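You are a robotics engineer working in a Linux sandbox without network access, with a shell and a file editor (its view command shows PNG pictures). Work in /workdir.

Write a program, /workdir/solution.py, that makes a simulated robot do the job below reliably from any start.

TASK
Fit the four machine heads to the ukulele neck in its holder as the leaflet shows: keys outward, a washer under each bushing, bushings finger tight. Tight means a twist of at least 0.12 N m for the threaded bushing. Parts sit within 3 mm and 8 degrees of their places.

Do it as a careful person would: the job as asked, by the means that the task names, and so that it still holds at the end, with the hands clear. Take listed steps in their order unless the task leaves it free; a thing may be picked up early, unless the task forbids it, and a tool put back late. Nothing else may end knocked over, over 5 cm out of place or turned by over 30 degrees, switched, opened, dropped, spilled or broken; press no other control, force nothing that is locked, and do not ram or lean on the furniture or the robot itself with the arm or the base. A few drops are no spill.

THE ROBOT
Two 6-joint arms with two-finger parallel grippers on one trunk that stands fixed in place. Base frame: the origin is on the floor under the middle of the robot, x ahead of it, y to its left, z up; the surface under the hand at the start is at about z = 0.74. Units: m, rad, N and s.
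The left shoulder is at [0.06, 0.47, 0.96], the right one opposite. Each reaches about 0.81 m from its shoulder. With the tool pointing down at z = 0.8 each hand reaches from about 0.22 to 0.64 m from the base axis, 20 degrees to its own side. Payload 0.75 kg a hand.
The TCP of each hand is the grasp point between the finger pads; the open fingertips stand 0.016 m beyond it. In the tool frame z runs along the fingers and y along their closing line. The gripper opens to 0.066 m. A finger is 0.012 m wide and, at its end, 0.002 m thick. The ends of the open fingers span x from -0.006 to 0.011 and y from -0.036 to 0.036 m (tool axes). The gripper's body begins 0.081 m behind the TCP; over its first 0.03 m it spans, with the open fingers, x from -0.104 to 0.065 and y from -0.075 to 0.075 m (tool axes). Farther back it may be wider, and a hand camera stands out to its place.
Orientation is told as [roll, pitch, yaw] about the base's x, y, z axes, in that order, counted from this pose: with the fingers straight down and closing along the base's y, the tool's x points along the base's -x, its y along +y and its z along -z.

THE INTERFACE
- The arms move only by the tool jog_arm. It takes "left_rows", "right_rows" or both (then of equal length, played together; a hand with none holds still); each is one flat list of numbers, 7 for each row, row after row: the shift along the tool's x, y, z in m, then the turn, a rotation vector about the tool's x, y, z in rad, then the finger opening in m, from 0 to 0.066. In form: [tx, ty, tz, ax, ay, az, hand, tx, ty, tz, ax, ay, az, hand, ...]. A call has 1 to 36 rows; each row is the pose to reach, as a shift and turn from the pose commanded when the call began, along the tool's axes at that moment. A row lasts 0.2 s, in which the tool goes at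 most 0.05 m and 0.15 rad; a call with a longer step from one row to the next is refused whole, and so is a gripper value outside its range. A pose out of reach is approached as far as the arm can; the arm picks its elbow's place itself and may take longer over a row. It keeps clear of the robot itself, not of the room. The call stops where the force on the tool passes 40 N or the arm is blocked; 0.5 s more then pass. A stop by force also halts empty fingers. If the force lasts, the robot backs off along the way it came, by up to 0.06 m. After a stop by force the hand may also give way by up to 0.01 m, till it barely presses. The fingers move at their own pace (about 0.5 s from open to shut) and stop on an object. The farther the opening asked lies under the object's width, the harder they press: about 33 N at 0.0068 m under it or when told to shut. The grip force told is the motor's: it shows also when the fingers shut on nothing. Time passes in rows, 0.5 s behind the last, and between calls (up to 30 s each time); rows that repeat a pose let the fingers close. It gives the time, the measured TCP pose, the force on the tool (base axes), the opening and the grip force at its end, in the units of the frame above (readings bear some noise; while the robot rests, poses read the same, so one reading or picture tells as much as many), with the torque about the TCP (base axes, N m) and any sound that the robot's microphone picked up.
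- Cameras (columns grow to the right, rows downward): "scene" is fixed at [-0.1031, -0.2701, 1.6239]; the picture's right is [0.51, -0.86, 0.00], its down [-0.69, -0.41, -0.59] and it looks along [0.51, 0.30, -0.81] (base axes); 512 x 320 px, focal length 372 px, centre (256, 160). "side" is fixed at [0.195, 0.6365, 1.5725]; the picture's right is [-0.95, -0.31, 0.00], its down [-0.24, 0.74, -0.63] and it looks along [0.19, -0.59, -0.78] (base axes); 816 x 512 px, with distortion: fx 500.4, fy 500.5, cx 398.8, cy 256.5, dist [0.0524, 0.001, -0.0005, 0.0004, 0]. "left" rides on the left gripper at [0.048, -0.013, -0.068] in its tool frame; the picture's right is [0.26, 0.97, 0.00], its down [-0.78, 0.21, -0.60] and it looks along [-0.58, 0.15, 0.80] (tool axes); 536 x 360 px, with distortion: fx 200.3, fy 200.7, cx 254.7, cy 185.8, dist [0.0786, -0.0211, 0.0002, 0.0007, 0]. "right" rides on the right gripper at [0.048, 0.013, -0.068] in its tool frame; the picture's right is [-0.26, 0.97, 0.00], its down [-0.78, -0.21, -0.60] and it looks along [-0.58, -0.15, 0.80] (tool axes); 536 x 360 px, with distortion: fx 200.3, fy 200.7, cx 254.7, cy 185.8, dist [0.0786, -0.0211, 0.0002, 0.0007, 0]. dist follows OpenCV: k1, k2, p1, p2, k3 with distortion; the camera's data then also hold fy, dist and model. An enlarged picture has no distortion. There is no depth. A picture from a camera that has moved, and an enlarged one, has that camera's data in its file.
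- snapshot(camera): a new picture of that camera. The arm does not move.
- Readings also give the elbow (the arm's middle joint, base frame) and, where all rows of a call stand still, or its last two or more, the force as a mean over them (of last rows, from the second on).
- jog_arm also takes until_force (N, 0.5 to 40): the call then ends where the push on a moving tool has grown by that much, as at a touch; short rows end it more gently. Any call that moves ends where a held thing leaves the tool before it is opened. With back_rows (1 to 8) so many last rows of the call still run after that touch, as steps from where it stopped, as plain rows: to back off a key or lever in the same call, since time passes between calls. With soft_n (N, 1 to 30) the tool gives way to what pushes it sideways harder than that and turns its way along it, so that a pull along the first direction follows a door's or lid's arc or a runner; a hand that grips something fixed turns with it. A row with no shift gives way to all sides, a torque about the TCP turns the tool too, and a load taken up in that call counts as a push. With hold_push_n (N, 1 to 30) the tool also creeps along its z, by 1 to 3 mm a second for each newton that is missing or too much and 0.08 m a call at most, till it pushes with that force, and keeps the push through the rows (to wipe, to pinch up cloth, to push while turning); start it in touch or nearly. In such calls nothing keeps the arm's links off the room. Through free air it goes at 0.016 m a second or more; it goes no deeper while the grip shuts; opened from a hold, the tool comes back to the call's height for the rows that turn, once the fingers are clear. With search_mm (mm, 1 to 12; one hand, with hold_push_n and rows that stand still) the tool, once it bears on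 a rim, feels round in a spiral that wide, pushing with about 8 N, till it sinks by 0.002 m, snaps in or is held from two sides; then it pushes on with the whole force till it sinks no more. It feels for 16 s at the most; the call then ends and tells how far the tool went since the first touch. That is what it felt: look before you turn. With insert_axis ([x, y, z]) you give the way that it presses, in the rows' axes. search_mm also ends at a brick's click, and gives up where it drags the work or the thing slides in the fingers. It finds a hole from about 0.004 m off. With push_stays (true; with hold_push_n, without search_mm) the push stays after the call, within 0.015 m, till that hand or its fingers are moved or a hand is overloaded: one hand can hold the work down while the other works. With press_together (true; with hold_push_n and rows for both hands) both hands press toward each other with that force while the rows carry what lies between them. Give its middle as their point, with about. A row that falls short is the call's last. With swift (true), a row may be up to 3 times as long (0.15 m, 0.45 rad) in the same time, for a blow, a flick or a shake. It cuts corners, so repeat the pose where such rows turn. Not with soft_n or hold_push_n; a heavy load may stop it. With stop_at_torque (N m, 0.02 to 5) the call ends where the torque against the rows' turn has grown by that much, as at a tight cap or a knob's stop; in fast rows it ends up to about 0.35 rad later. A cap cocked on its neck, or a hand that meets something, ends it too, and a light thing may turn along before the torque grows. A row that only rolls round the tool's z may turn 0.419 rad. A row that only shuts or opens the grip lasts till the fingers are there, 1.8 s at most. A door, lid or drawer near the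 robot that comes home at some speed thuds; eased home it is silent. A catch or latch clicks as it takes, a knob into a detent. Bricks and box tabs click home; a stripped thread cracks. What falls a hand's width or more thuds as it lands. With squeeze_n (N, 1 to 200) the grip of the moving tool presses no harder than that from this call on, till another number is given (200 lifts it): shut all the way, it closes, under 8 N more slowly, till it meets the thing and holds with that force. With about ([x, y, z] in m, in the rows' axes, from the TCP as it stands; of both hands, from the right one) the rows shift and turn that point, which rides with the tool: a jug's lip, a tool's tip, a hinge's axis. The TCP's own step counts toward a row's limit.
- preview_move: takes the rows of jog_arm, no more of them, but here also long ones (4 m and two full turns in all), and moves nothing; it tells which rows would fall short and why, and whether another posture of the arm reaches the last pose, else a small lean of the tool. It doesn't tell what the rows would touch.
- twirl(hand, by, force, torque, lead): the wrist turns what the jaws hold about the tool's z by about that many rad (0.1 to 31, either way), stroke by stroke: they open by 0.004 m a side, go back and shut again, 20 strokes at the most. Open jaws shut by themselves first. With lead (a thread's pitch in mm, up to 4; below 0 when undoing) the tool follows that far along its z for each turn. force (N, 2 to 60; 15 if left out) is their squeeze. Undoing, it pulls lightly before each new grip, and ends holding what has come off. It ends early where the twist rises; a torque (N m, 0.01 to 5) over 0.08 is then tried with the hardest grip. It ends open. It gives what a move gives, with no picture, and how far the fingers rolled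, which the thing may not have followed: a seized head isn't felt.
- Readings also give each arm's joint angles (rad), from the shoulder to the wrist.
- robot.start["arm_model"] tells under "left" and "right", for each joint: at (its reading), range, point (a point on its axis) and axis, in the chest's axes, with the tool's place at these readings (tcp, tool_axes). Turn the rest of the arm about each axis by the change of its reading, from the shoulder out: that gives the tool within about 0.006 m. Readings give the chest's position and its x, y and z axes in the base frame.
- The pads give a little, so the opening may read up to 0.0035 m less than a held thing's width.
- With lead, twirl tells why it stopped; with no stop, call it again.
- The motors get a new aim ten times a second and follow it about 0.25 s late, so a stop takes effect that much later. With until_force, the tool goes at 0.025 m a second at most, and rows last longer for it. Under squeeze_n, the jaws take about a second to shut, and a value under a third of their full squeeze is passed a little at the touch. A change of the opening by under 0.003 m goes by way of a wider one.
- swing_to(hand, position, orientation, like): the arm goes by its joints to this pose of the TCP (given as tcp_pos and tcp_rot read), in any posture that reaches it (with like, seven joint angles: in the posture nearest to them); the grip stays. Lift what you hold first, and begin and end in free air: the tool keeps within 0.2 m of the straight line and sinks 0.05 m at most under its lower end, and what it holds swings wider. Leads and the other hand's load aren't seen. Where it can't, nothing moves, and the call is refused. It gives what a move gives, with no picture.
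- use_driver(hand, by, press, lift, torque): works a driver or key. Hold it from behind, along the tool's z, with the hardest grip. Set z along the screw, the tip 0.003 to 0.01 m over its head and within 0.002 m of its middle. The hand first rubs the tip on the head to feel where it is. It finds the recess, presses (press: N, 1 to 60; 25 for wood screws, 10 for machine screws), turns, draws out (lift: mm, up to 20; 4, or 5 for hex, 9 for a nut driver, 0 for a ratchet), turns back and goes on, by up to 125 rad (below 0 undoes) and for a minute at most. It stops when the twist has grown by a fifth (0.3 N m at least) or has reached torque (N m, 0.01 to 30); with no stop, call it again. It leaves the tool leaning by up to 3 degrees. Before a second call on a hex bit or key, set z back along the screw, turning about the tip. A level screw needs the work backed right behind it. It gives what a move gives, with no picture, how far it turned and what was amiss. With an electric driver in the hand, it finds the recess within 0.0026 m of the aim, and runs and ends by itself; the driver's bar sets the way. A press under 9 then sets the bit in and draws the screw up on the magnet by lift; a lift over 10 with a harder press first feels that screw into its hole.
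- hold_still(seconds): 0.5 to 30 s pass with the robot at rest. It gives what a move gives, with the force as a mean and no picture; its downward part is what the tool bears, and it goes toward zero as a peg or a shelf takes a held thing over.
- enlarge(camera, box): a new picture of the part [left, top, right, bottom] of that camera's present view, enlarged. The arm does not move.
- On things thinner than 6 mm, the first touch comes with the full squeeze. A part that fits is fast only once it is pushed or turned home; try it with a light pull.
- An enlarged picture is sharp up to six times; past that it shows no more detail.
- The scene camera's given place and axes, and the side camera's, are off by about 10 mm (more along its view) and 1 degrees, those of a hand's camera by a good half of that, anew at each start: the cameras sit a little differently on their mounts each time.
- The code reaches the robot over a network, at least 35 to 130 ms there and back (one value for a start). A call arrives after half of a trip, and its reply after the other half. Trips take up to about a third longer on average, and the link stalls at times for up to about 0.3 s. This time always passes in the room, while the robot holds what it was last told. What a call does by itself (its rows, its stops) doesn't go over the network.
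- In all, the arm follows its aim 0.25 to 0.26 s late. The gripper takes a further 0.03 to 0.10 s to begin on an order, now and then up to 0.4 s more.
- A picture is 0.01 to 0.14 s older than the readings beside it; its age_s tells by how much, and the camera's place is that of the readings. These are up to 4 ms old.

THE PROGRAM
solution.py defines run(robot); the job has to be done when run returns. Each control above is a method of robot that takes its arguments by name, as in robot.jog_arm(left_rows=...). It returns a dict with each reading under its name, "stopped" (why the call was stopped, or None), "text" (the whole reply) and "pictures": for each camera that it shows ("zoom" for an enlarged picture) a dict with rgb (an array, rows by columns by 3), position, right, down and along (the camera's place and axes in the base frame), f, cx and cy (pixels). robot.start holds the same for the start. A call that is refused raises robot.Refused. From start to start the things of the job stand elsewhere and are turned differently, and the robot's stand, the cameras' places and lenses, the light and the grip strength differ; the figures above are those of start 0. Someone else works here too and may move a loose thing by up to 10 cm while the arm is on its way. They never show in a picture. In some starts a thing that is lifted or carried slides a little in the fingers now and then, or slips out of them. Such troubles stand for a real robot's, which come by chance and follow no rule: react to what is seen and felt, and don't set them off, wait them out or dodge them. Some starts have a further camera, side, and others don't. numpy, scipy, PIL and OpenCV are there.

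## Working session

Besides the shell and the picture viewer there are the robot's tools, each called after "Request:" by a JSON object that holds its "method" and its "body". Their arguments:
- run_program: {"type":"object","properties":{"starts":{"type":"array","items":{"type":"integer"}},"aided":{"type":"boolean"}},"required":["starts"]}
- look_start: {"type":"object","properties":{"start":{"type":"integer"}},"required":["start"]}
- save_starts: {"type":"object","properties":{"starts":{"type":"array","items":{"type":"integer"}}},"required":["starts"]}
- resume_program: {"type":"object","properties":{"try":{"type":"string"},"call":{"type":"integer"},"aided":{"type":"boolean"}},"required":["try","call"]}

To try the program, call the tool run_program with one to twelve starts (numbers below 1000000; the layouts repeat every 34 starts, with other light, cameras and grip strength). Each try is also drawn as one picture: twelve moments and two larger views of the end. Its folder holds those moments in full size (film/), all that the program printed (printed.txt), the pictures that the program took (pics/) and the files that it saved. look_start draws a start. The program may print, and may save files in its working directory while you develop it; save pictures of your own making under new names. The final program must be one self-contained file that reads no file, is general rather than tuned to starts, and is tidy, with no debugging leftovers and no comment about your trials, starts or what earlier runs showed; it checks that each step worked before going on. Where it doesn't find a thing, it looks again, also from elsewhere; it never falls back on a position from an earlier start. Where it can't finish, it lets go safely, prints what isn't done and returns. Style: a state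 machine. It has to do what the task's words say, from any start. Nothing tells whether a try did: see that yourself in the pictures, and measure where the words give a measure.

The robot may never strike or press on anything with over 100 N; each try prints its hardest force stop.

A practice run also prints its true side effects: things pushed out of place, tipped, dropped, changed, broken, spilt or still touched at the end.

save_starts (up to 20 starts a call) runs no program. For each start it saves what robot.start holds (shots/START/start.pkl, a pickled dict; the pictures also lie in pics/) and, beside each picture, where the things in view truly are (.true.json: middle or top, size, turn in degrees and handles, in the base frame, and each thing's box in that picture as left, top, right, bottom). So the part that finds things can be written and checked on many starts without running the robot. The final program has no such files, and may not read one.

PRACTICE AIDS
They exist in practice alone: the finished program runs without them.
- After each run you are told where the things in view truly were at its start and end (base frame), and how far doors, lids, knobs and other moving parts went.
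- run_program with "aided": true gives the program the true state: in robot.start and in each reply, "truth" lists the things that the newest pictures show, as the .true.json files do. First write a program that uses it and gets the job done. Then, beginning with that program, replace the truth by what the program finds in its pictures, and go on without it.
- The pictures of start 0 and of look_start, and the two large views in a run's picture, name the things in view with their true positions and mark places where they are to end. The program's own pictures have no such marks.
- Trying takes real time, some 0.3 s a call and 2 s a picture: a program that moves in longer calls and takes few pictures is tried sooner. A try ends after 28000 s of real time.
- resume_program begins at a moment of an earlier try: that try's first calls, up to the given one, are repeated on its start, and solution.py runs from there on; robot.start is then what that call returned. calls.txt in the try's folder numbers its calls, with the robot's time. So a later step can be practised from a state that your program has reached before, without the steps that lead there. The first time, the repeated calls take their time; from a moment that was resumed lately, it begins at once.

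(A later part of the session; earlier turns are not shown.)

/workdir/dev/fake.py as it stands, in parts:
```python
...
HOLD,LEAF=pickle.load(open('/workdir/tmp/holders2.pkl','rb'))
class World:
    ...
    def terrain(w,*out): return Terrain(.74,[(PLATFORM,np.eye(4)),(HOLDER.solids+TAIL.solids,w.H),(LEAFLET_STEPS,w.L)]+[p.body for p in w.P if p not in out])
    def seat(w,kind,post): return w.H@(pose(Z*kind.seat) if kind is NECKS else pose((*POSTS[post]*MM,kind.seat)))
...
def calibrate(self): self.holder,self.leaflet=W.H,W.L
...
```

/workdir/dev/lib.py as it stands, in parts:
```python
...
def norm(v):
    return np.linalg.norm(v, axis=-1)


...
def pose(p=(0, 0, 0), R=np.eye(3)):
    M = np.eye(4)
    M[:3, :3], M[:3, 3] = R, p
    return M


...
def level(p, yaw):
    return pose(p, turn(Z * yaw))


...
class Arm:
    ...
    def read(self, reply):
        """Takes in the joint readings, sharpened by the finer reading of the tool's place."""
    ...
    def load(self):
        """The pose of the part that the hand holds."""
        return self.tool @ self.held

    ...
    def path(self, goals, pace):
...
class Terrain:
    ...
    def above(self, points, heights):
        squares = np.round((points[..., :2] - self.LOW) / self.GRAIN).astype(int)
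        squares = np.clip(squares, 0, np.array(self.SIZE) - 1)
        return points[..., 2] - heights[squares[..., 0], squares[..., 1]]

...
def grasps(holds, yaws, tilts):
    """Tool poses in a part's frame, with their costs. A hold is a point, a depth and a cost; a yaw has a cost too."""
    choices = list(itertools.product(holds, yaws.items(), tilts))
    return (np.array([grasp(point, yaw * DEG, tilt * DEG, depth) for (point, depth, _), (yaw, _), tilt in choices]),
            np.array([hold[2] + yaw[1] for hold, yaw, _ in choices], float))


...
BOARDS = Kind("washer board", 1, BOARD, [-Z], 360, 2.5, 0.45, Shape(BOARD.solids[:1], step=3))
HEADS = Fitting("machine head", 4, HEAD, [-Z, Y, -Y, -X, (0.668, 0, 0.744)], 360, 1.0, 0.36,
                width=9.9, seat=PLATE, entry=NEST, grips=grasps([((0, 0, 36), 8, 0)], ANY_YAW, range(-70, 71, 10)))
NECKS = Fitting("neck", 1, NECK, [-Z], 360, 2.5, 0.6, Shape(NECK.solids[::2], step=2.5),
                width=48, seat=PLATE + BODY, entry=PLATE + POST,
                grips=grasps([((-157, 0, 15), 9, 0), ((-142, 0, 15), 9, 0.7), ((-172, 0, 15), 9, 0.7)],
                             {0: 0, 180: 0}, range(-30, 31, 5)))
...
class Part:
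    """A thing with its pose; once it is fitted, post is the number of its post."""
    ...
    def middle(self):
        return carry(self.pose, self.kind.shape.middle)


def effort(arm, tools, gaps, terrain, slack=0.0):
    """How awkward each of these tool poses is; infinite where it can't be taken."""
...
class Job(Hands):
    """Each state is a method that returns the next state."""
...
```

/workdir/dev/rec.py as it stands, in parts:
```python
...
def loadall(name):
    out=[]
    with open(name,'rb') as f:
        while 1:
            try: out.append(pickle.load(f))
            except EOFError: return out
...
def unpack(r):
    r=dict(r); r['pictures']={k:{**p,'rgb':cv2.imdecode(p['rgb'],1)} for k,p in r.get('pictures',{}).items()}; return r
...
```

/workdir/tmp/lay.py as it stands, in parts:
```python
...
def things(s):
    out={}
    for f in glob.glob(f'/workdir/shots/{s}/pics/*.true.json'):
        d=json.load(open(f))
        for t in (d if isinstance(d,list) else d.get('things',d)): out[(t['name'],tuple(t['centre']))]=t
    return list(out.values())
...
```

View /workdir/tmp/m.png

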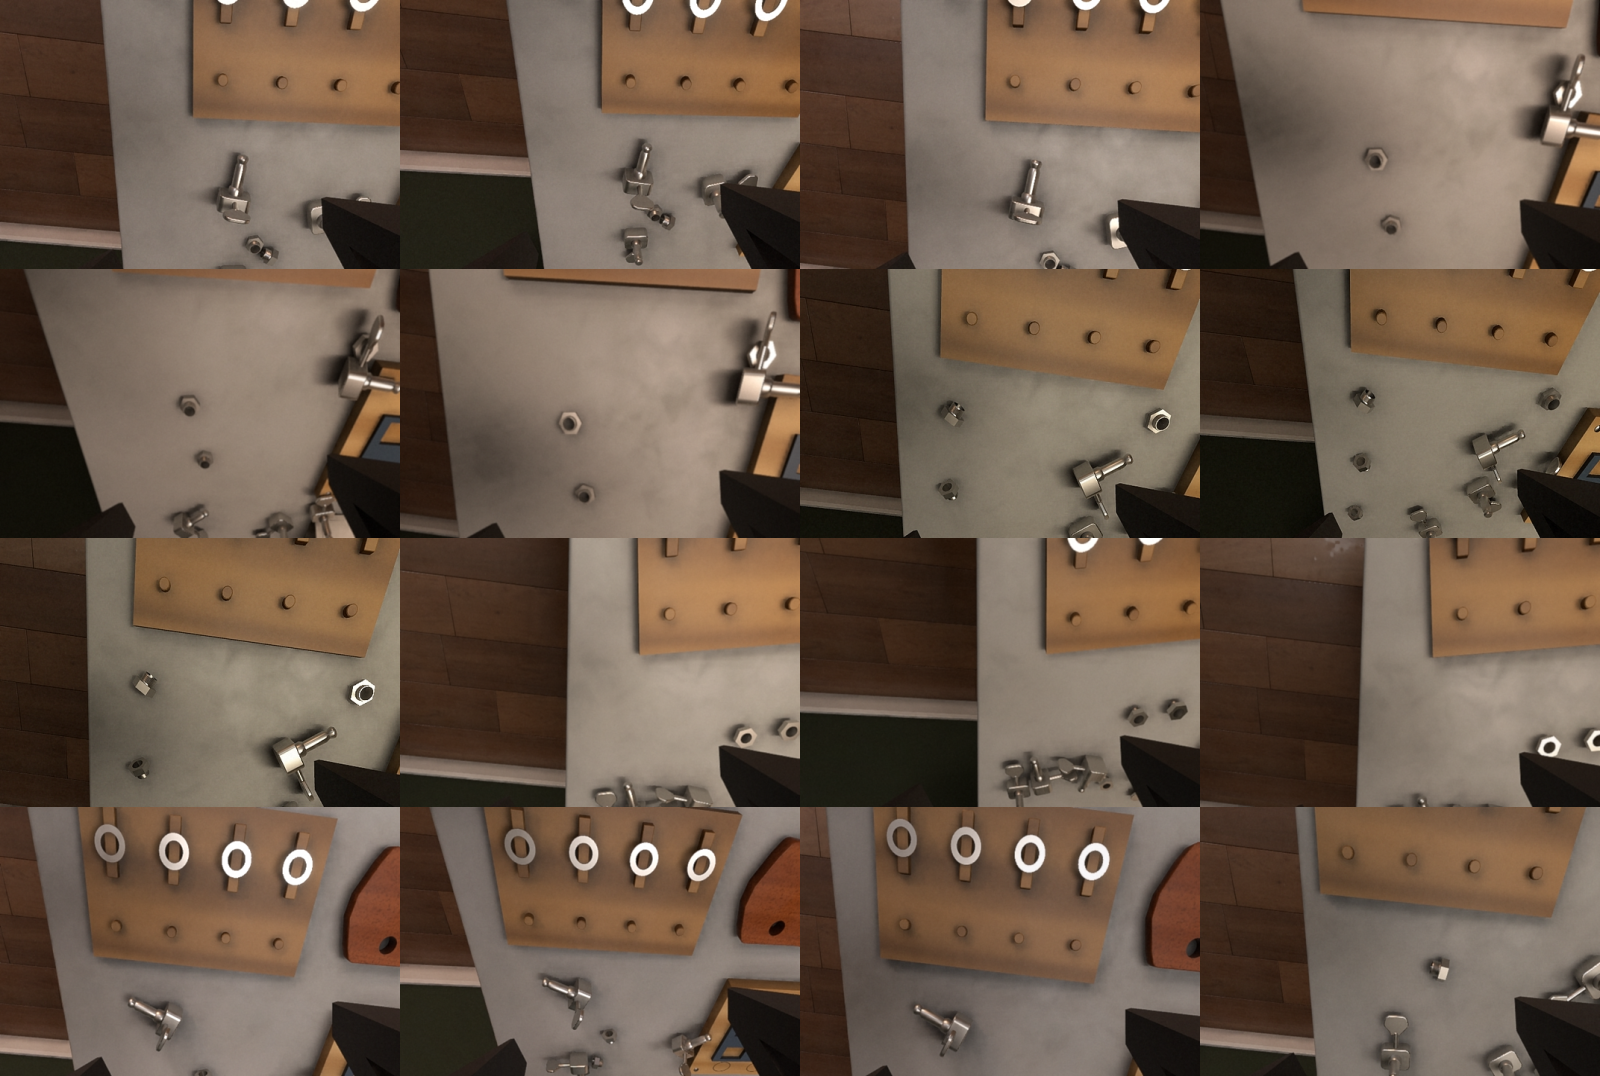

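```bash
cd /workdir && cat tmp/t1.py; echo ------; cat tmp/t2.py; echo ------; cat dev/fake.py; cat dev/rec.py
```

```text
import sys; sys.argv=sys.argv[:1]
__name__='x'
exec(open('/workdir/dev/fake.py').read())
for s in range(20):
    W=_rec=World(s,0); J=Job(W); J.calibrate(); J.parts=[Part(p.kind,p.pose) for p in W.P]
    out=[]
    for p in J.parts:
        if p.kind not in (BUSHINGS,HEADS): continue
        built=[Part(HEADS,J.seat(HEADS,k),k) for k in range(4)]+[Part(NECKS,J.seat(NECKS,0),0)]
        r=[]
        keep=J.parts
        for parts in (keep, [q for q in keep if q.kind not in (HEADS,NECKS)]+built)[:1+(p.kind is BUSHINGS)]:
            J.parts=parts; e=Planner(J.arms,p.kind,0).start(p,J.terrain(p)); k=np.unravel_index(e.argmin(),e.shape)
            r.append((round(float(e.min()),1),'LR'[k[0]],round(np.arccos(-(p.pose@p.kind.grasps[k[1]])[2,2])/DEG),int(np.isfinite(e).sum())))
        J.parts=keep
        if max(x[0] for x in r)>3.5: print(s,p.kind.name,np.round(p.middle*1000),np.round(carry(inverse(J.holder),p.middle)*1000),r)
print(J.arms[0].chain.hand,J.arms[0].chain.shoulder)
------
import sys; sys.argv=sys.argv[:1]
__name__='x'
exec(open('/workdir/dev/fake.py').read())
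for s,c in ((17,(614,18)),(19,(622,28))):
    W=_rec=World(s,0); J=Job(W); J.calibrate(); J.parts=[Part(p.kind,p.pose) for p in W.P]
    p=min(J.parts,key=lambda p:norm(p.middle[:2]*1000-c))
    built=[Part(HEADS,J.seat(HEADS,k),k) for k in range(4)]+[Part(NECKS,J.seat(NECKS,0),0)]
    keep=J.parts
    for nm,parts in (('now',keep),('noheads',[q for q in keep if q.kind is not HEADS]),('built', [q for q in keep if q.kind not in (HEADS,NECKS)]+built)):
        J.parts=parts; T=J.terrain(p)
        for arm in J.arms:
          for lim in (.591,.598,.603):
            ch=list(itertools.product(range(0,360,5),range(-60,61,2)))
            tools=np.array([pose(p.pose[:3,3])@grasp((0,0,10.2),y*DEG,t*DEG,4) for y,t in ch])
            ok=norm(arm.wrist(tools))<lim
            REACH=.61; ok&=arm.reaches(tools,0)
            if not ok.any(): continue
            tips,rest=hand_points(.032)
            r=T.room(tools,rest,T.fine); r[~ok]=-1; k=r.argmax()
            print(s,nm,arm.side,lim,ch[k],'room %.1f'%(r[k]*1000),'tips %.1f'%(1000*T.room(tools[k],tips,T.fine)),'hexyaw',round(heading(p.pose[:,0])/DEG)%60, 'n>6',(r>.006).sum())
------
"""dry run of the logic: python3 dev/fake.py [-v] [-d seed] layouts..."""
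import os,sys
os.environ["OMP_NUM_THREADS"]=os.environ["OPENBLAS_NUM_THREADS"]="1"
sys.path[:0]=['/workdir/tmp']
exec(compile(open('/workdir/dev/lib.py').read(),'/workdir/dev/lib.py','exec')); exec(open('/workdir/dev/rec.py').read())
from lay import things
snap=lambda *a:None
HOLD,LEAF=pickle.load(open('/workdir/tmp/holders2.pkl','rb'))
class World:
    class Refused(Exception): pass
    def __init__(w,s,seed):
        w.start=pickle.load(open('/workdir/shots/%d/start.pkl'%s,'rb')); w.n=0; w.time=0; w.pics=0; w.last=w.start; w.rng=np.random.default_rng(seed+s); w.trouble=seed
        w.arms={k:Arm(w,k) for k in('left','right')}; w.H=HOLD[s]; w.L=level(w.H[:3,3]+[.17,.1,0],-np.pi/2); w.P=[]; w.hits={}
        for a in w.arms.values(): a.aim=a.q.copy(); a.cmd=a.chain.forward(a.q)[0]; a.turning=None
        for t in things(s):
            c=np.array([*t['centre'][:2],.74]); y=t['yaw']*DEG; n=t['name']
            if n=='machine head': w.P.append(Part(HEADS,level(c,y+np.pi/2)@pose((-.0168,0,0))))
            if n=='washer': w.P.append(Part(WASHERS,level(c+Z*0.018,0)))
            if n=='threaded bushing':
                M=level(c+Z*(t['foot_top_z'][0]-.74)*(t['tilt']==0),y+30*DEG)@BUSHINGS.rests[{0:0,180:1,90:2}[int(round(t['tilt']/90)*90)]]; w.P.append(Part(BUSHINGS,M))
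            if 'neck' in n: w.P.append(Part(NECKS,level(c,y)@pose((0.156,0,0))))
            if n=='washer board': w.P.append(Part(BOARDS,level(c,y)))
            if n=='leaflet' and c[1]<.4: w.L=level(c,y)@pose((0,-.088,0))
        w.L=LEAF.get(s,w.L)
    def terrain(w,*out): return Terrain(.74,[(PLATFORM,np.eye(4)),(HOLDER.solids+TAIL.solids,w.H),(LEAFLET_STEPS,w.L)]+[p.body for p in w.P if p not in out])
    def seat(w,kind,post): return w.H@(pose(Z*kind.seat) if kind is NECKS else pose((*POSTS[post]*MM,kind.seat)))
    def drop(w,p):
        for post in range(p.kind.count):
            S=w.seat(p.kind,post)
            if norm((p.pose-S)[:2,3])<.003 and lean(p.pose)<.1: p.pose=level(S[:3,3]+Z*.006*(p.kind is BUSHINGS),heading(p.pose[:,0])); p.post=post; return
        rest=min(p.kind.rests,key=lambda r:abs(lean(r)-lean(p.pose))); R=swing(p.pose[:3,:3]@(p.kind.like(rest,p.pose) if 0 else rest)[2,:3],Z) if lean(rest)<.1 or lean(rest)>3 else np.eye(3)
        p.pose=turned(p.pose,R,p.middle); T=w.terrain(p); pts=carry(p.pose,p.kind.shape.points); p.pose=shifted(p.pose,-Z*T.above(pts,T.heights).min())
    def scatter(w,p,at):
        T=w.terrain(p)
        for k in range(300):
            M=level(np.r_[at[:2]+w.rng.uniform(-1,1,2)*(.05+k/3000),.74],w.rng.uniform(0,7) if p.kind.small else heading(p.pose[:,0]))@p.kind.rests[w.rng.integers(len(p.kind.rests))]
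            if M[0,3]>.22 and T.above(carry(M,p.kind.shape.points),T.medium).min()>-1e-3: p.pose=M; log('** scattered',p.kind.name,p.middle*1000,lean(M)/DEG); return
    def jog_arm(w,left_rows=None,right_rows=None,**o):
        side='left' if left_rows else 'right'; a=w.arms[side]; rows=np.reshape(left_rows or right_rows,(-1,7)); assert 1<=len(rows)<=36; w.n+=1; w.time+=.2*len(rows)+.6; O=B=a.cmd; stop=None; text=''; had=a.part
        other=[b for b in w.arms.values() if b is not a][0]
        T=w.terrain(a.part,*[p for p in w.P if p.kind.small and norm(p.middle[:2]-carry(a.tool,PAD)[:2])<.02])
        for r in rows:
            M=O@nudge(r[:6]); d=six(inverse(B)@M); B=M
            if norm(d[:3])>.05 or norm(d[3:])>.15 or not 0<=r[6]<=.066: raise w.Refused('row too long')
            a.aim=a.chain.solve(M,a.aim); a.cmd=M; e=norm(a.chain.error(a.aim,M)[0][:3])
            if e>.003: text+='short by %.4f m '%e
            before=a.tool; a.q=np.clip(a.q,a.aim-TRAIL,a.aim+TRAIL); tool=a.tool
            if r[6]>.002:
                if a.part: p=a.part; a.part=None; w.drop(p)
                a.gap=r[6]; a.turning=None
            elif a.gap>.002 and not a.part and not a.turning:
                pad=carry(tool,PAD); a.gap=0
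                for p in w.P:
                    if p.kind is not BOARDS and not a.turning and not a.part and not (p.post is not None and any(o.post is not None and FITTINGS.index(o.kind)>FITTINGS.index(p.kind) and (o.post==p.post or o.kind is NECKS) for o in w.P)) and norm(carry(p.pose,p.kind.grasps[::7]@np.r_[PAD,1]@np.eye(4)[:,:3])-pad).min()<.005:
                        a.gap=p.kind.width-.001
                        if p.kind is BUSHINGS and p.post is not None: a.turning=p; a.slip=0
                        else: a.part=p; a.held=inverse(tool)@p.pose; p.post=None
            if a.turning:
                p=a.turning; d=turn_vector(tool[:3,:3]@before[:3,:3].T)[2]
                if p.pose[2,3]>w.seat(BUSHINGS,0)[2,3]: p.pose=shifted(turned(p.pose,turn(Z*d),p.middle),Z*d/2/np.pi*MM)
                else: a.slip+=d; a.gap=.0196*np.cos(abs(wrap(a.slip-30*DEG,60*DEG)))-.0006; p.tight=True
            if a.part:
                a.part.pose=tool@a.held
                if w.trouble and a.part.pose[2,3]>.8 and w.rng.random()<.0015: p=a.part; a.part=None; a.gap=0; w.scatter(p,p.pose[:3,3]); stop='slipped out'; break
                if w.trouble and w.rng.random()<.003: a.held=turned(a.held,turn(Y*w.rng.normal()*(.2 if a.part.kind.small else .02)),PAD); log('** slid')
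            if a.part: T=w.terrain(a.part,*[p for p in w.P if p.kind.small and norm(p.middle[:2]-carry(a.tool,PAD)[:2])<.02]) if r is rows[0] or a.part is not had else T; had=a.part
            room=min(T.room(tool,P,T.heights) for P in hand_points(round(float(a.gap),3)))
            if a.part and norm((a.part.pose-w.H)[:2,3])>.05: room=min(room,T.room(a.part.pose,a.part.kind.shape.points[::5],T.heights)+.003)
            if room<-.0015: w.hits[w.n]=round(room*1000,1); log('** HIT',side,room*1000,tool[:3,3])
            near=norm(carry(tool,hand_points(.03)[1][::5])[:,None]-carry(other.tool,hand_points(.03)[1][::5])).min()
            if near<.03: w.hits[w.n]='hands %.0f'%(near*1000)
        r=dict(stopped=stop,text=text,time=w.time)
        for k,b in w.arms.items():
            R=b.tool[:3,:3]@DOWN; r.update({k+'_tcp_pos':b.tool[:3,3],k+'_tcp_rot':[np.arctan2(R[2,1],R[2,2]),-np.arcsin(R[2,0]),np.arctan2(R[1,0],R[0,0])],k+'_joint angles':np.insert(b.q,2,0),k+'_finger_gap':b.gap,k+'_torque':[0,0,0]})
        w.last=r; return r
    def enlarge(w,camera,box):
        L=w.arms[camera].lens; k=536/(box[2]-box[0]); w.pics+=1; w.n+=1
        return dict(pictures=dict(zoom=dict(rgb=np.zeros((357,536,3),np.uint8),f=L['f']*k,cx=(L['cx']-box[0])*k,cy=(L['cy']-box[1])*k)))
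class Fit:
    def __init__(f,views,shape,guess,spread,reaches,axes=None):
        C=[W.H] if shape is HOLDER else [p.kind.like(p.pose,guess) for p in W.P if p.kind.shape is (HEAD if shape is POST_TOP else shape)]
        if shape is POST_TOP: C=[pose(M[:3,3]) for M in C]
        d=lambda M:norm(carry(M,shape.middle)-carry(guess,shape.middle))+norm(six(inverse(M)@guess)[3:])*min(shape.size,.05)/2
        M=min(C,key=d); ok=d(M)<reaches[0]*1.7*MM; f.pose=shifted(M,W.rng.normal(size=3)*1e-4) if ok else guess
        P=carry(f.pose,shape.points); share=views[0].shows(P).mean(); f.length=share*shape.lengths.sum()*.6; f.merit=f.quality=.8 if ok and share>.05 else .1
def spot(self,view,kind,middle,half,ground,floor=0):
    return [f for p in W.P if p.kind is kind and (abs((p.middle if kind.small else p.pose[:3,3])-middle)[:2]<half).all() for f in [kind.fit(view,p.pose)] if f.merit>.5]
Bench.spot=spot
def calibrate(self): self.holder,self.leaflet=W.H,W.L
Bench.calibrate=calibrate
A=sys.argv[1:]; seed=int(A.pop(A.index('-d')+1)) if '-d' in A else 0
for s in [int(a) for a in A if a.isdigit()] if __name__=='__main__' else []:
    W=_rec=World(s,seed); _log=open('/workdir/tmp/fake%d.txt'%s,'w'); t=time.process_time(); print('==',s,flush=True)
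    try: run(W)
    except Exception: traceback.print_exc(limit=-3)
    _log.close(); L=open('/workdir/tmp/fake%d.txt'%s).read()
    print('   calls',W.n,'pics',W.pics,'sim %.0f cpu %.0f'%(W.time,time.process_time()-t),'fitted',sum(p.post is not None for p in W.P),'tight',sum(p.tight for p in W.P),'relays',len(re.findall('] down',L)),'maxcost',max(map(float,re.findall(r'PLAN.*cost ([\d.]+)',L)),default=0),'spanner',re.findall(r'SPANNER \d (\w)\w+ tilt (-?\d+)',L),'hits',dict(list(W.hits.items())[:6]),flush=True)
import pickle, time, traceback, sys
np.set_printoptions(suppress=True,linewidth=200,precision=2)
cv2.setNumThreads(1)
_log=None; _rec=None
def log(*a):
    print(f'[{_rec.n if _rec else 0}]',*a,file=_log or sys.stdout,flush=True)
def keep(name,data):
    with open(name+'.pkl','ab') as f: pickle.dump(data,f)
def loadall(name):
    out=[]
    with open(name,'rb') as f:
        while 1:
            try: out.append(pickle.load(f))
            except EOFError: return out
def _pack(r):
    r=dict(r); r['pictures']={k:{**p,'rgb':cv2.imencode('.png',np.ascontiguousarray(p['rgb']),[16,1])[1]} for k,p in r.get('pictures',{}).items()}; return r
def unpack(r):
    r=dict(r); r['pictures']={k:{**p,'rgb':cv2.imdecode(p['rgb'],1)} for k,p in r.get('pictures',{}).items()}; return r
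class Recorder:
    def __init__(s,robot):
        s.robot=robot; s.start=robot.start; s.Refused=robot.Refused; s.n=0; s.time=0; s.last=robot.start; keep('rec',('start',{},_pack(robot.start)))
    def __getattr__(s,name):
        def call(**kw):
            try: r=getattr(s.robot,name)(**kw)
            except s.Refused as e:
                log('REFUSED',name,e); keep('rec',(name,kw,None)); raise
            s.n+=1; keep('rec',(name,kw,_pack(r))); s.last=r; s.time=r.get('time',s.time)
            for w in re.findall(r'[^.\n]*(?:thud|crack|click|heard|sound)[^.\n]*',r.get('text','')): log('SOUND',w)
            if r.get('stopped'): log('stopped:',r['stopped'])
            return r
        return call
class Replay:
    class Refused(Exception): pass
    class End(BaseException): pass
    def __init__(s,path,end=10**9):
        global _rec
        s.L=loadall(path+'/rec.pkl'); s.start=unpack(s.L[0][2]); s.n=0; s.k=0; s.time=0; s.end=end; _rec=s
    def __getattr__(s,name):
        def call(**kw):
            s.k+=1
            if s.k>=len(s.L) or s.n>=s.end: raise s.End()
            n,k,r=s.L[s.k]
            if n!=name: print('diverged',n,name); raise s.End()
            if r is None: raise s.Refused()
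            s.n+=1; s.last=r; return unpack(r)
        return call
def recorded(f):
    def go(robot):
        global _log,_rec
        _log=open('log.txt','w'); _rec=Recorder(robot); t=time.time()
        try: f(_rec)
        except Exception as e: print('EXC',repr(e)); traceback.print_exc(file=_log)
        log('end; real',round(time.time()-t),'cpu',round(time.process_time()))
    return go
def fmt(M): return '%s mm %s deg'%(np.round(M[:3,3]*1000,2),np.round(turn_vector(M[:3,:3])/DEG,2))
def snap(name,v,*pairs):
    im=v.rgb[...,::-1].copy()
    for (shape,M),col in zip(pairs,itertools.cycle(((0,255,0),(0,0,255),(255,200,0),(255,0,255)))):
        P=carry(M,shape.points[shape.seen(carry(inverse(M),v.camera[:3,3]))]); P=P[v.shows(P)]
        for u in v.pixels(P): cv2.circle(im,(int(u[0]*16),int(u[1]*16)),10,col,-1,cv2.LINE_AA,4)
    cv2.imwrite('v%03d_%s.jpg'%(_rec.n,name),im)
def shot(arm,tag,pts=None,**more):
    v=arm.look(pts); keep('views',dict(tag=tag,side=arm.side,pic=dict(rgb=cv2.imencode('.png',v.rgb)[1],f=v.f,cx=v.centre[0]+.5,cy=v.centre[1]+.5),camera=v.camera,tool=arm.tool,gap=arm.gap,q=arm.q,n=_rec.n,**more)); return v
```

```bash
cd /workdir && time python3 tmp/t1.py; python3 tmp/t2.py; cat tmp/lay.py; python3 - <<'EOF'
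import sys; sys.path[:0]=['/workdir/tmp']
from lay import things
import pickle, numpy as np
H,L=pickle.load(open('/workdir/tmp/holders2.pkl','rb'))
for s in range(20):
    T=things(s)
    print(s,'H',np.round(H[s][:2,3]*1000).astype(int),round(np.degrees(np.arctan2(H[s][1,0],H[s][0,0]))),'B',[(int(t['centre'][0]*1000),int(t['centre'][1]*1000),t['tilt']) for t in T if t['name']=='threaded bushing'],'M',[(int(t['centre'][0]*1000),int(t['centre'][1]*1000)) for t in T if t['name']=='machine head'])
EOF
```

```text
5 bushing [ 678. -144.  747.] [171. 121.   7.] [(3.8, 'R', 40, 4), (2.2, 'R', 40, 8)]
12 machine head [618.  -2. 765.] [134. 117.  25.] [(4.2, 'R', 50, 1)]
17 bushing [614.  18. 747.] [ 52. 107.   7.] [(inf, 'L', 180, 0), (inf, 'L', 180, 0)]
19 bushing [603. -29. 747.] [ 96. 100.   7.] [(3.6, 'R', 40, 6), (3.6, 'R', 40, 6)]
19 bushing [622.  28. 747.] [ 38. 118.   7.] [(inf, 'L', 180, 0), (inf, 'L', 180, 0)]
0.19972548660701078 [0.06 0.47 0.96]
17 now left 0.591 (315, 38) room 7.0 tips -3.7 hexyaw 49 n>6 4
17 now left 0.598 (310, 36) room 10.4 tips -3.3 hexyaw 49 n>6 14
17 now left 0.603 (125, -34) room 14.7 tips -6.5 hexyaw 49 n>6 29
17 now right 0.591 (35, 48) room 11.5 tips -6.1 hexyaw 49 n>6 3
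17 now right 0.598 (35, 44) room 14.7 tips -5.2 hexyaw 49 n>6 8
17 now right 0.603 (35, 42) room 16.2 tips -4.7 hexyaw 49 n>6 13
17 noheads left 0.591 (315, 38) room 7.0 tips -3.7 hexyaw 49 n>6 4
17 noheads left 0.598 (310, 36) room 10.4 tips -3.3 hexyaw 49 n>6 14
17 noheads left 0.603 (125, -34) room 14.7 tips -6.5 hexyaw 49 n>6 29
17 noheads right 0.591 (35, 48) room 11.5 tips -6.1 hexyaw 49 n>6 6
17 noheads right 0.598 (35, 44) room 14.7 tips -5.2 hexyaw 49 n>6 19
17 noheads right 0.603 (35, 42) room 16.2 tips -4.7 hexyaw 49 n>6 29
17 built left 0.591 (295, 44) room -14.3 tips -7.4 hexyaw 49 n>6 0
17 built left 0.598 (290, 44) room -10.0 tips -7.4 hexyaw 49 n>6 0
17 built left 0.603 (295, 40) room -6.6 tips -6.7 hexyaw 49 n>6 0
17 built right 0.591 (55, 50) room 9.9 tips -6.6 hexyaw 49 n>6 1
17 built right 0.598 (55, 48) room 11.5 tips -6.1 hexyaw 49 n>6 7
17 built right 0.603 (60, 46) room 13.1 tips -7.8 hexyaw 49 n>6 12
19 now left 0.591 (315, 38) room 7.0 tips 4.0 hexyaw 58 n>6 5
19 now left 0.598 (130, -34) room 14.7 tips 0.9 hexyaw 58 n>6 19
19 now left 0.603 (125, -34) room 14.7 tips 0.9 hexyaw 58 n>6 33
19 now right 0.598 (45, 50) room 9.9 tips -0.9 hexyaw 58 n>6 4
19 now right 0.603 (45, 48) room 11.5 tips -0.1 hexyaw 58 n>6 9
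19 noheads left 0.591 (315, 38) room 7.0 tips 4.0 hexyaw 58 n>6 5
19 noheads left 0.598 (130, -34) room 14.7 tips 0.9 hexyaw 58 n>6 19
19 noheads left 0.603 (125, -34) room 14.7 tips 0.9 hexyaw 58 n>6 33
19 noheads right 0.598 (45, 50) room 9.9 tips -0.9 hexyaw 58 n>6 4
19 noheads right 0.603 (45, 48) room 11.5 tips -0.1 hexyaw 58 n>6 9
19 built left 0.591 (295, 46) room -0.7 tips 0.8 hexyaw 58 n>6 0
19 built left 0.598 (295, 42) room 3.4 tips 2.4 hexyaw 58 n>6 0
19 built left 0.603 (295, 40) room 4.9 tips 3.2 hexyaw 58 n>6 0
19 built right 0.598 (55, 52) room 1.2 tips -3.6 hexyaw 58 n>6 0
19 built right 0.603 (60, 52) room 7.0 tips -1.8 hexyaw 58 n>6 1
import json,glob,numpy as np,cv2
def things(s):
    out={}
    for f in glob.glob(f'/workdir/shots/{s}/pics/*.true.json'):
        d=json.load(open(f))
        for t in (d if isinstance(d,list) else d.get('things',d)): out[(t['name'],tuple(t['centre']))]=t
    return list(out.values())
if __name__=='__main__':
    ims=[]
    for s in range(20):
        im=np.full((400,300,3),255,np.uint8); P=lambda x,y:(int((0.5-y)*400),int((0.8-x)*400))
        im=np.full((270,380,3),255,np.uint8)
        for t in things(s):
            c=np.array(t['centre'][:2]); y=np.radians(t['yaw']); R=np.array([[np.cos(y),-np.sin(y)],[np.sin(y),np.cos(y)]])
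            q=[P(*(c+R@(np.array(t['size'][:2])*k/2))) for k in ((1,1),(1,-1),(-1,-1),(-1,1))]
            col={'machine head':(255,0,0),'threaded bushing':(0,0,255)}.get(t['name'],(0,120,0))
            cv2.polylines(im,[np.array(q)],True,col,1)
            if t['tilt']>5: cv2.putText(im,str(t['tilt']),P(*c),0,.4,(0,0,0))
        for y in (0.47,-0.47): cv2.circle(im,P(0.06,y),int(0.58*400),(200,200,200),1)
        cv2.putText(im,str(s),(5,15),0,.5,(0,0,0)); cv2.rectangle(im,(0,0),(379,269),(0,0,0)); ims.append(im)
    cv2.imwrite('/workdir/tmp/lay.png',np.vstack([np.hstack(ims[i:i+4]) for i in range(0,20,4)]))
0 H [454  19] -90 B [(534, -233, 0), (553, -181, 0), (208, -115, 0), (382, -86, 0)] M [(552, -104), (383, 256), (485, -185), (467, -115)]
1 H [507  77] -90 B [(455, -126, 0), (417, -255, 0), (323, -242, 0), (577, -106, 0)] M [(478, -62), (637, -77), (546, -188), (238, -67)]
2 H [450  19] -90 B [(281, -273, 0), (449, -315, 0), (247, -76, 0), (620, -233, 0)] M [(451, -130), (498, -220), (562, -96), (379, -238)]
3 H [457  62] -91 B [(391, -124, 90), (503, -59, 0), (210, -130, 0), (498, -228, 0)] M [(395, -65), (560, -92), (457, -135), (419, -217)]
4 H [451  71] -89 B [(248, 2, 0), (432, -46, 180), (397, -88, 0), (335, -7, 0)] M [(471, -87), (652, -115), (202, 54), (551, -130)]
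5 H [555  25] -89 B [(512, -160, 0), (625, -217, 0), (678, -144, 0), (298, -220, 0)] M [(535, -98), (615, -158), (570, -268), (692, -273)]
6 H [456  18] -90 B [(656, -268, 0), (356, 134, 0), (474, -198, 0), (565, -215, 0)] M [(635, -206), (376, -279), (420, -115), (514, -139)]
7 H [457 120] -90 B [(364, 190, 0), (304, 38, 0), (495, 5, 0), (414, -97, 0)] M [(438, -44), (616, -132), (393, 11), (477, -139)]
8 H [503  72] -90 B [(610, -220, 0), (564, -53, 0), (528, -37, 0), (423, -211, 0)] M [(443, -37), (628, -50), (495, -131), (512, -195)]
9 H [507  77] -89 B [(483, -159, 0), (423, 184, 0), (275, -147, 0), (410, 74, 0)] M [(266, 68), (462, -51), (681, -184), (581, -196)]
10 H [456  19] -90 B [(499, -105, 0), (209, -128, 0), (617, -148, 0), (507, -164, 0)] M [(413, -132), (585, -235), (419, -221), (565, -86)]
11 H [456  19] -90 B [(385, 245, 0), (414, -93, 0), (539, -82, 0), (351, -226, 0)] M [(417, -267), (490, -139), (407, -166), (636, -236)]
12 H [499 130] -89 B [(260, -141, 0), (274, 46, 0), (363, -205, 0), (408, 72, 0)] M [(451, -110), (618, -2), (484, -12), (531, -80)]
13 H [463  17] -90 B [(377, -76, 0), (489, -201, 0), (214, -39, 0), (426, -261, 0)] M [(413, -126), (523, -104), (613, -266), (611, -188)]
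14 H [456  19] -90 B [(545, -103, 0), (392, -292, 0), (291, -42, 0), (247, -53, 0)] M [(632, -237), (539, -174), (503, -274), (407, -158)]
15 H [510  64] -91 B [(545, -231, 0), (423, -58, 0), (471, -253, 0), (425, -213, 180)] M [(496, -59), (617, -64), (462, -164), (595, -147)]
16 H [508 -23] -89 B [(253, -99, 0), (742, -261, 0), (508, -334, 0), (432, -162, 0)] M [(490, -242), (507, -155), (442, -320), (700, -191)]
17 H [507  70] -90 B [(424, 270, 0), (270, -171, 0), (614, 18, 0), (551, -236, 0)] M [(445, -210), (561, -100), (468, -102), (631, -214)]
18 H [507 127] -89 B [(450, -20, 0), (566, -59, 0), (461, -60, 0), (261, 41, 0)] M [(524, -194), (615, -108), (568, -6), (447, -129)]
19 H [504  67] -90 B [(609, -150, 0), (603, -29, 0), (622, 28, 0), (406, -35, 0)] M [(583, -198), (420, -89), (507, -126), (436, -223)]
real	0m7.212s
user	0m6.250s
sys	0m0.937s
```

```bash
cd /workdir && grep -l "fell short" runs/03[0-3]*/log.txt; cat > tmp/t8.py <<'EOF'
exec(open('/workdir/tmp/rp.py').read())
for run in sorted(glob.glob('/workdir/runs/03[123]*')):
    L=loadall(run+'/rec.pkl'); n=0; mx=0; R=None; lo=9
    for name,kw,r in L[1:]:
        if r is None: continue
        n+=1
        if name!='jog_arm': continue
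        side='left' if 'left_rows' in kw else 'right'
        q=r[side+'_joint angles']; lo=min(lo,q[3])
        m=re.findall(r'[^\n]*short[^\n]*',r['text'])
        if m: print(os.path.basename(run),n,side,np.round(q,2),len(kw[side+'_rows'])//7,np.round(r[side+'_tcp_pos'],3),m[0][:400])
    print(os.path.basename(run),'min elbow',lo)
print(unpack(L[0][2])['arm_model']['right']['range'])
EOF
python3 tmp/t8.py
```

```text
runs/033_start14/log.txt
runs/033_start18/log.txt
031_start0 min elbow 0.635
031_start11 min elbow 0.682
031_start16 min elbow 0.428
031_start2 min elbow 0.628
031_start3 min elbow 0.695
031_start6 min elbow 0.646
032_start0 min elbow 0.66
032_start11 min elbow 0.667
032_start6 min elbow 0.637
033_start1 min elbow 0.4
033_start13 min elbow 0.7
033_start14 131 right [ 0.75  0.36  0.    2.04 -0.57  0.12  0.61] 10 [ 0.42 -0.15  0.84] right hand out of reach, approached as far as the arm can: row 7 (row 7: the arm can't take that pose from this posture; short by 0.014 m and 0.087 rad)
033_start14 182 right [ 0.69  0.59  0.    1.18  3.06 -1.29 -2.71] 11 [ 0.48 -0.15  0.92] right hand out of reach, approached as far as the arm can: row 7 (row 7: joint 4 at its end (1 is at the shoulder); short by 0.027 m and 0.105 rad)
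033_start14 min elbow 0.66
033_start15 min elbow 0.688
033_start18 144 right [ 0.49  0.56  0.    1.78  0.34  0.06 -0.29] 10 [ 0.55 -0.2   0.82] right hand out of reach, approached as far as the arm can: row 7 (row 7: the arm can't take that pose from this posture; short by 0.013 m and 0.087 rad)
033_start18 min elbow 0.457
033_start5 min elbow 0.384
033_start8 min elbow 0.688
[[-3.05433, 3.05433], [-1.81514, 1.22173], [0.0, 0.0], [0.03491, 3.10669], [-3.05433, 3.05433], [-1.8326, 2.19911], [-3.05433, 3.05433]]
```

```bash
cd /workdir && cat > tmp/t9.py <<'EOF'
import sys; sys.argv=sys.argv[:1]
__name__='x'
exec(open('/workdir/dev/fake.py').read())
def G(yaws,tilts,holds=[((0,0,10.2),4,0)]): return grasps(holds,dict.fromkeys(yaws,0),tilts)[0]
sets={'std':(G(range(0,360,30),range(-55,56,5)),.032,0),
 'y10':(G(range(0,360,10),range(-55,56,5)),.032,0),
 'y10 o26':(G(range(0,360,10),range(-55,56,5)),.026,0),
 'y10 s3':(G(range(0,360,10),range(-55,56,5)),.032,.003),
 'y10 o26 s3':(G(range(0,360,10),range(-55,56,5)),.026,.003),
 'y10 t2.5 o26 s3':(G(range(0,360,10),np.arange(-55,56,2.5)),.026,.003),
 'y5 t2 o26 s5':(G(range(0,360,5),np.arange(-54,56,2)),.026,.005),
 'shallow':(G(range(0,360,5),np.arange(-54,56,2),[((0,0,12),3,0)]),.026,.005)}
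for s,c in ((17,(614,18)),(19,(622,28))):
    W=_rec=World(s,0); J=Job(W); J.calibrate(); J.parts=[Part(p.kind,p.pose) for p in W.P]
    p=min(J.parts,key=lambda p:norm(p.middle[:2]*1000-c))
    built=[Part(HEADS,J.seat(HEADS,k),k) for k in range(4)]+[Part(NECKS,J.seat(NECKS,0),0)]
    keep=J.parts
    for nm,parts in (('now',keep),('built', [q for q in keep if q.kind not in (HEADS,NECKS)]+built)):
        J.parts=parts; T=J.terrain(p)
        print(s,nm,{k:[int(np.isfinite(effort(a,p.pose@g,(o,.017),T,sl)).sum()) for a in J.arms] for k,(g,o,sl) in sets.items()})
ims=[]
for s in (0,17,12,16,5):
    W=_rec=World(s,0); J=Job(W); J.calibrate(); J.parts=[Part(p.kind,p.pose) for p in W.P if p.kind in(BOARDS,NECKS)]
    built=[Part(HEADS,J.seat(HEADS,k),k) for k in range(4)]+[Part(NECKS,J.seat(NECKS,0),0)]
    T0=J.terrain(); J.parts=[q for q in J.parts if q.kind is BOARDS]+built; T1=J.terrain()
    im=np.zeros((62,76,3),np.uint8); rng=np.random.default_rng(0)
    for i,x in enumerate(np.arange(.79,.175,-.01)):
        for j,y in enumerate(np.arange(.38,-.375,-.01)):
            M=level((x,y,.74),rng.uniform(0,7))
            if T0.above(M[:3,3],T0.coarse)<-.001: im[i,j]=(90,90,90); continue
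            ok=lambda T,k:any(np.isfinite(effort(a,M@sets[k][0],(sets[k][1],.017),T,sets[k][2])).any() for a in J.arms)
            im[i,j]=(255,255,255) if ok(T1,'std') else (0,255,0) if ok(T0,'std') else (0,255,255) if ok(T0,'y10') else (0,140,255) if ok(T0,'y10 t2.5 o26 s3') else (255,0,255) if ok(T0,'y5 t2 o26 s5') else (0,0,160)
    im=cv2.resize(im,None,fx=6,fy=6,interpolation=cv2.INTER_NEAREST)
    for s2 in range(20):
        if norm((HOLD[s2]-HOLD[s])[:2,3])<.02:
            for t in things(s2):
                if t['name'] in('threaded bushing','machine head'): cv2.circle(im,(int((.385-t['centre'][1])*600),int((.795-t['centre'][0])*600)),4,(255,0,0) if 'bush' in t['name'] else (0,0,0),-1 if 'bush' in t['name'] else 1)
    ims.append(im)
ims.append(ims[0]*0)
cv2.imwrite('/workdir/tmp/m.png',np.vstack([np.hstack(ims[:3]),np.hstack(ims[3:])]))
EOF
time python3 tmp/t9.py
```

```text
17 now {'std': [0, 0], 'y10': [0, 0], 'y10 o26': [0, 0], 'y10 s3': [0, 0], 'y10 o26 s3': [0, 0], 'y10 t2.5 o26 s3': [2, 0], 'y5 t2 o26 s5': [14, 0], 'shallow': [29, 8]}
17 built {'std': [0, 0], 'y10': [0, 0], 'y10 o26': [0, 0], 'y10 s3': [0, 0], 'y10 o26 s3': [0, 0], 'y10 t2.5 o26 s3': [0, 0], 'y5 t2 o26 s5': [0, 0], 'shallow': [0, 0]}
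19 now {'std': [0, 0], 'y10': [0, 0], 'y10 o26': [0, 0], 'y10 s3': [0, 0], 'y10 o26 s3': [0, 0], 'y10 t2.5 o26 s3': [4, 0], 'y5 t2 o26 s5': [24, 3], 'shallow': [30, 4]}
19 built {'std': [0, 0], 'y10': [0, 0], 'y10 o26': [0, 0], 'y10 s3': [0, 0], 'y10 o26 s3': [0, 0], 'y10 t2.5 o26 s3': [0, 0], 'y5 t2 o26 s5': [0, 0], 'shallow': [3, 1]}
real	1m33.857s
user	1m33.353s
sys	0m0.428s
```

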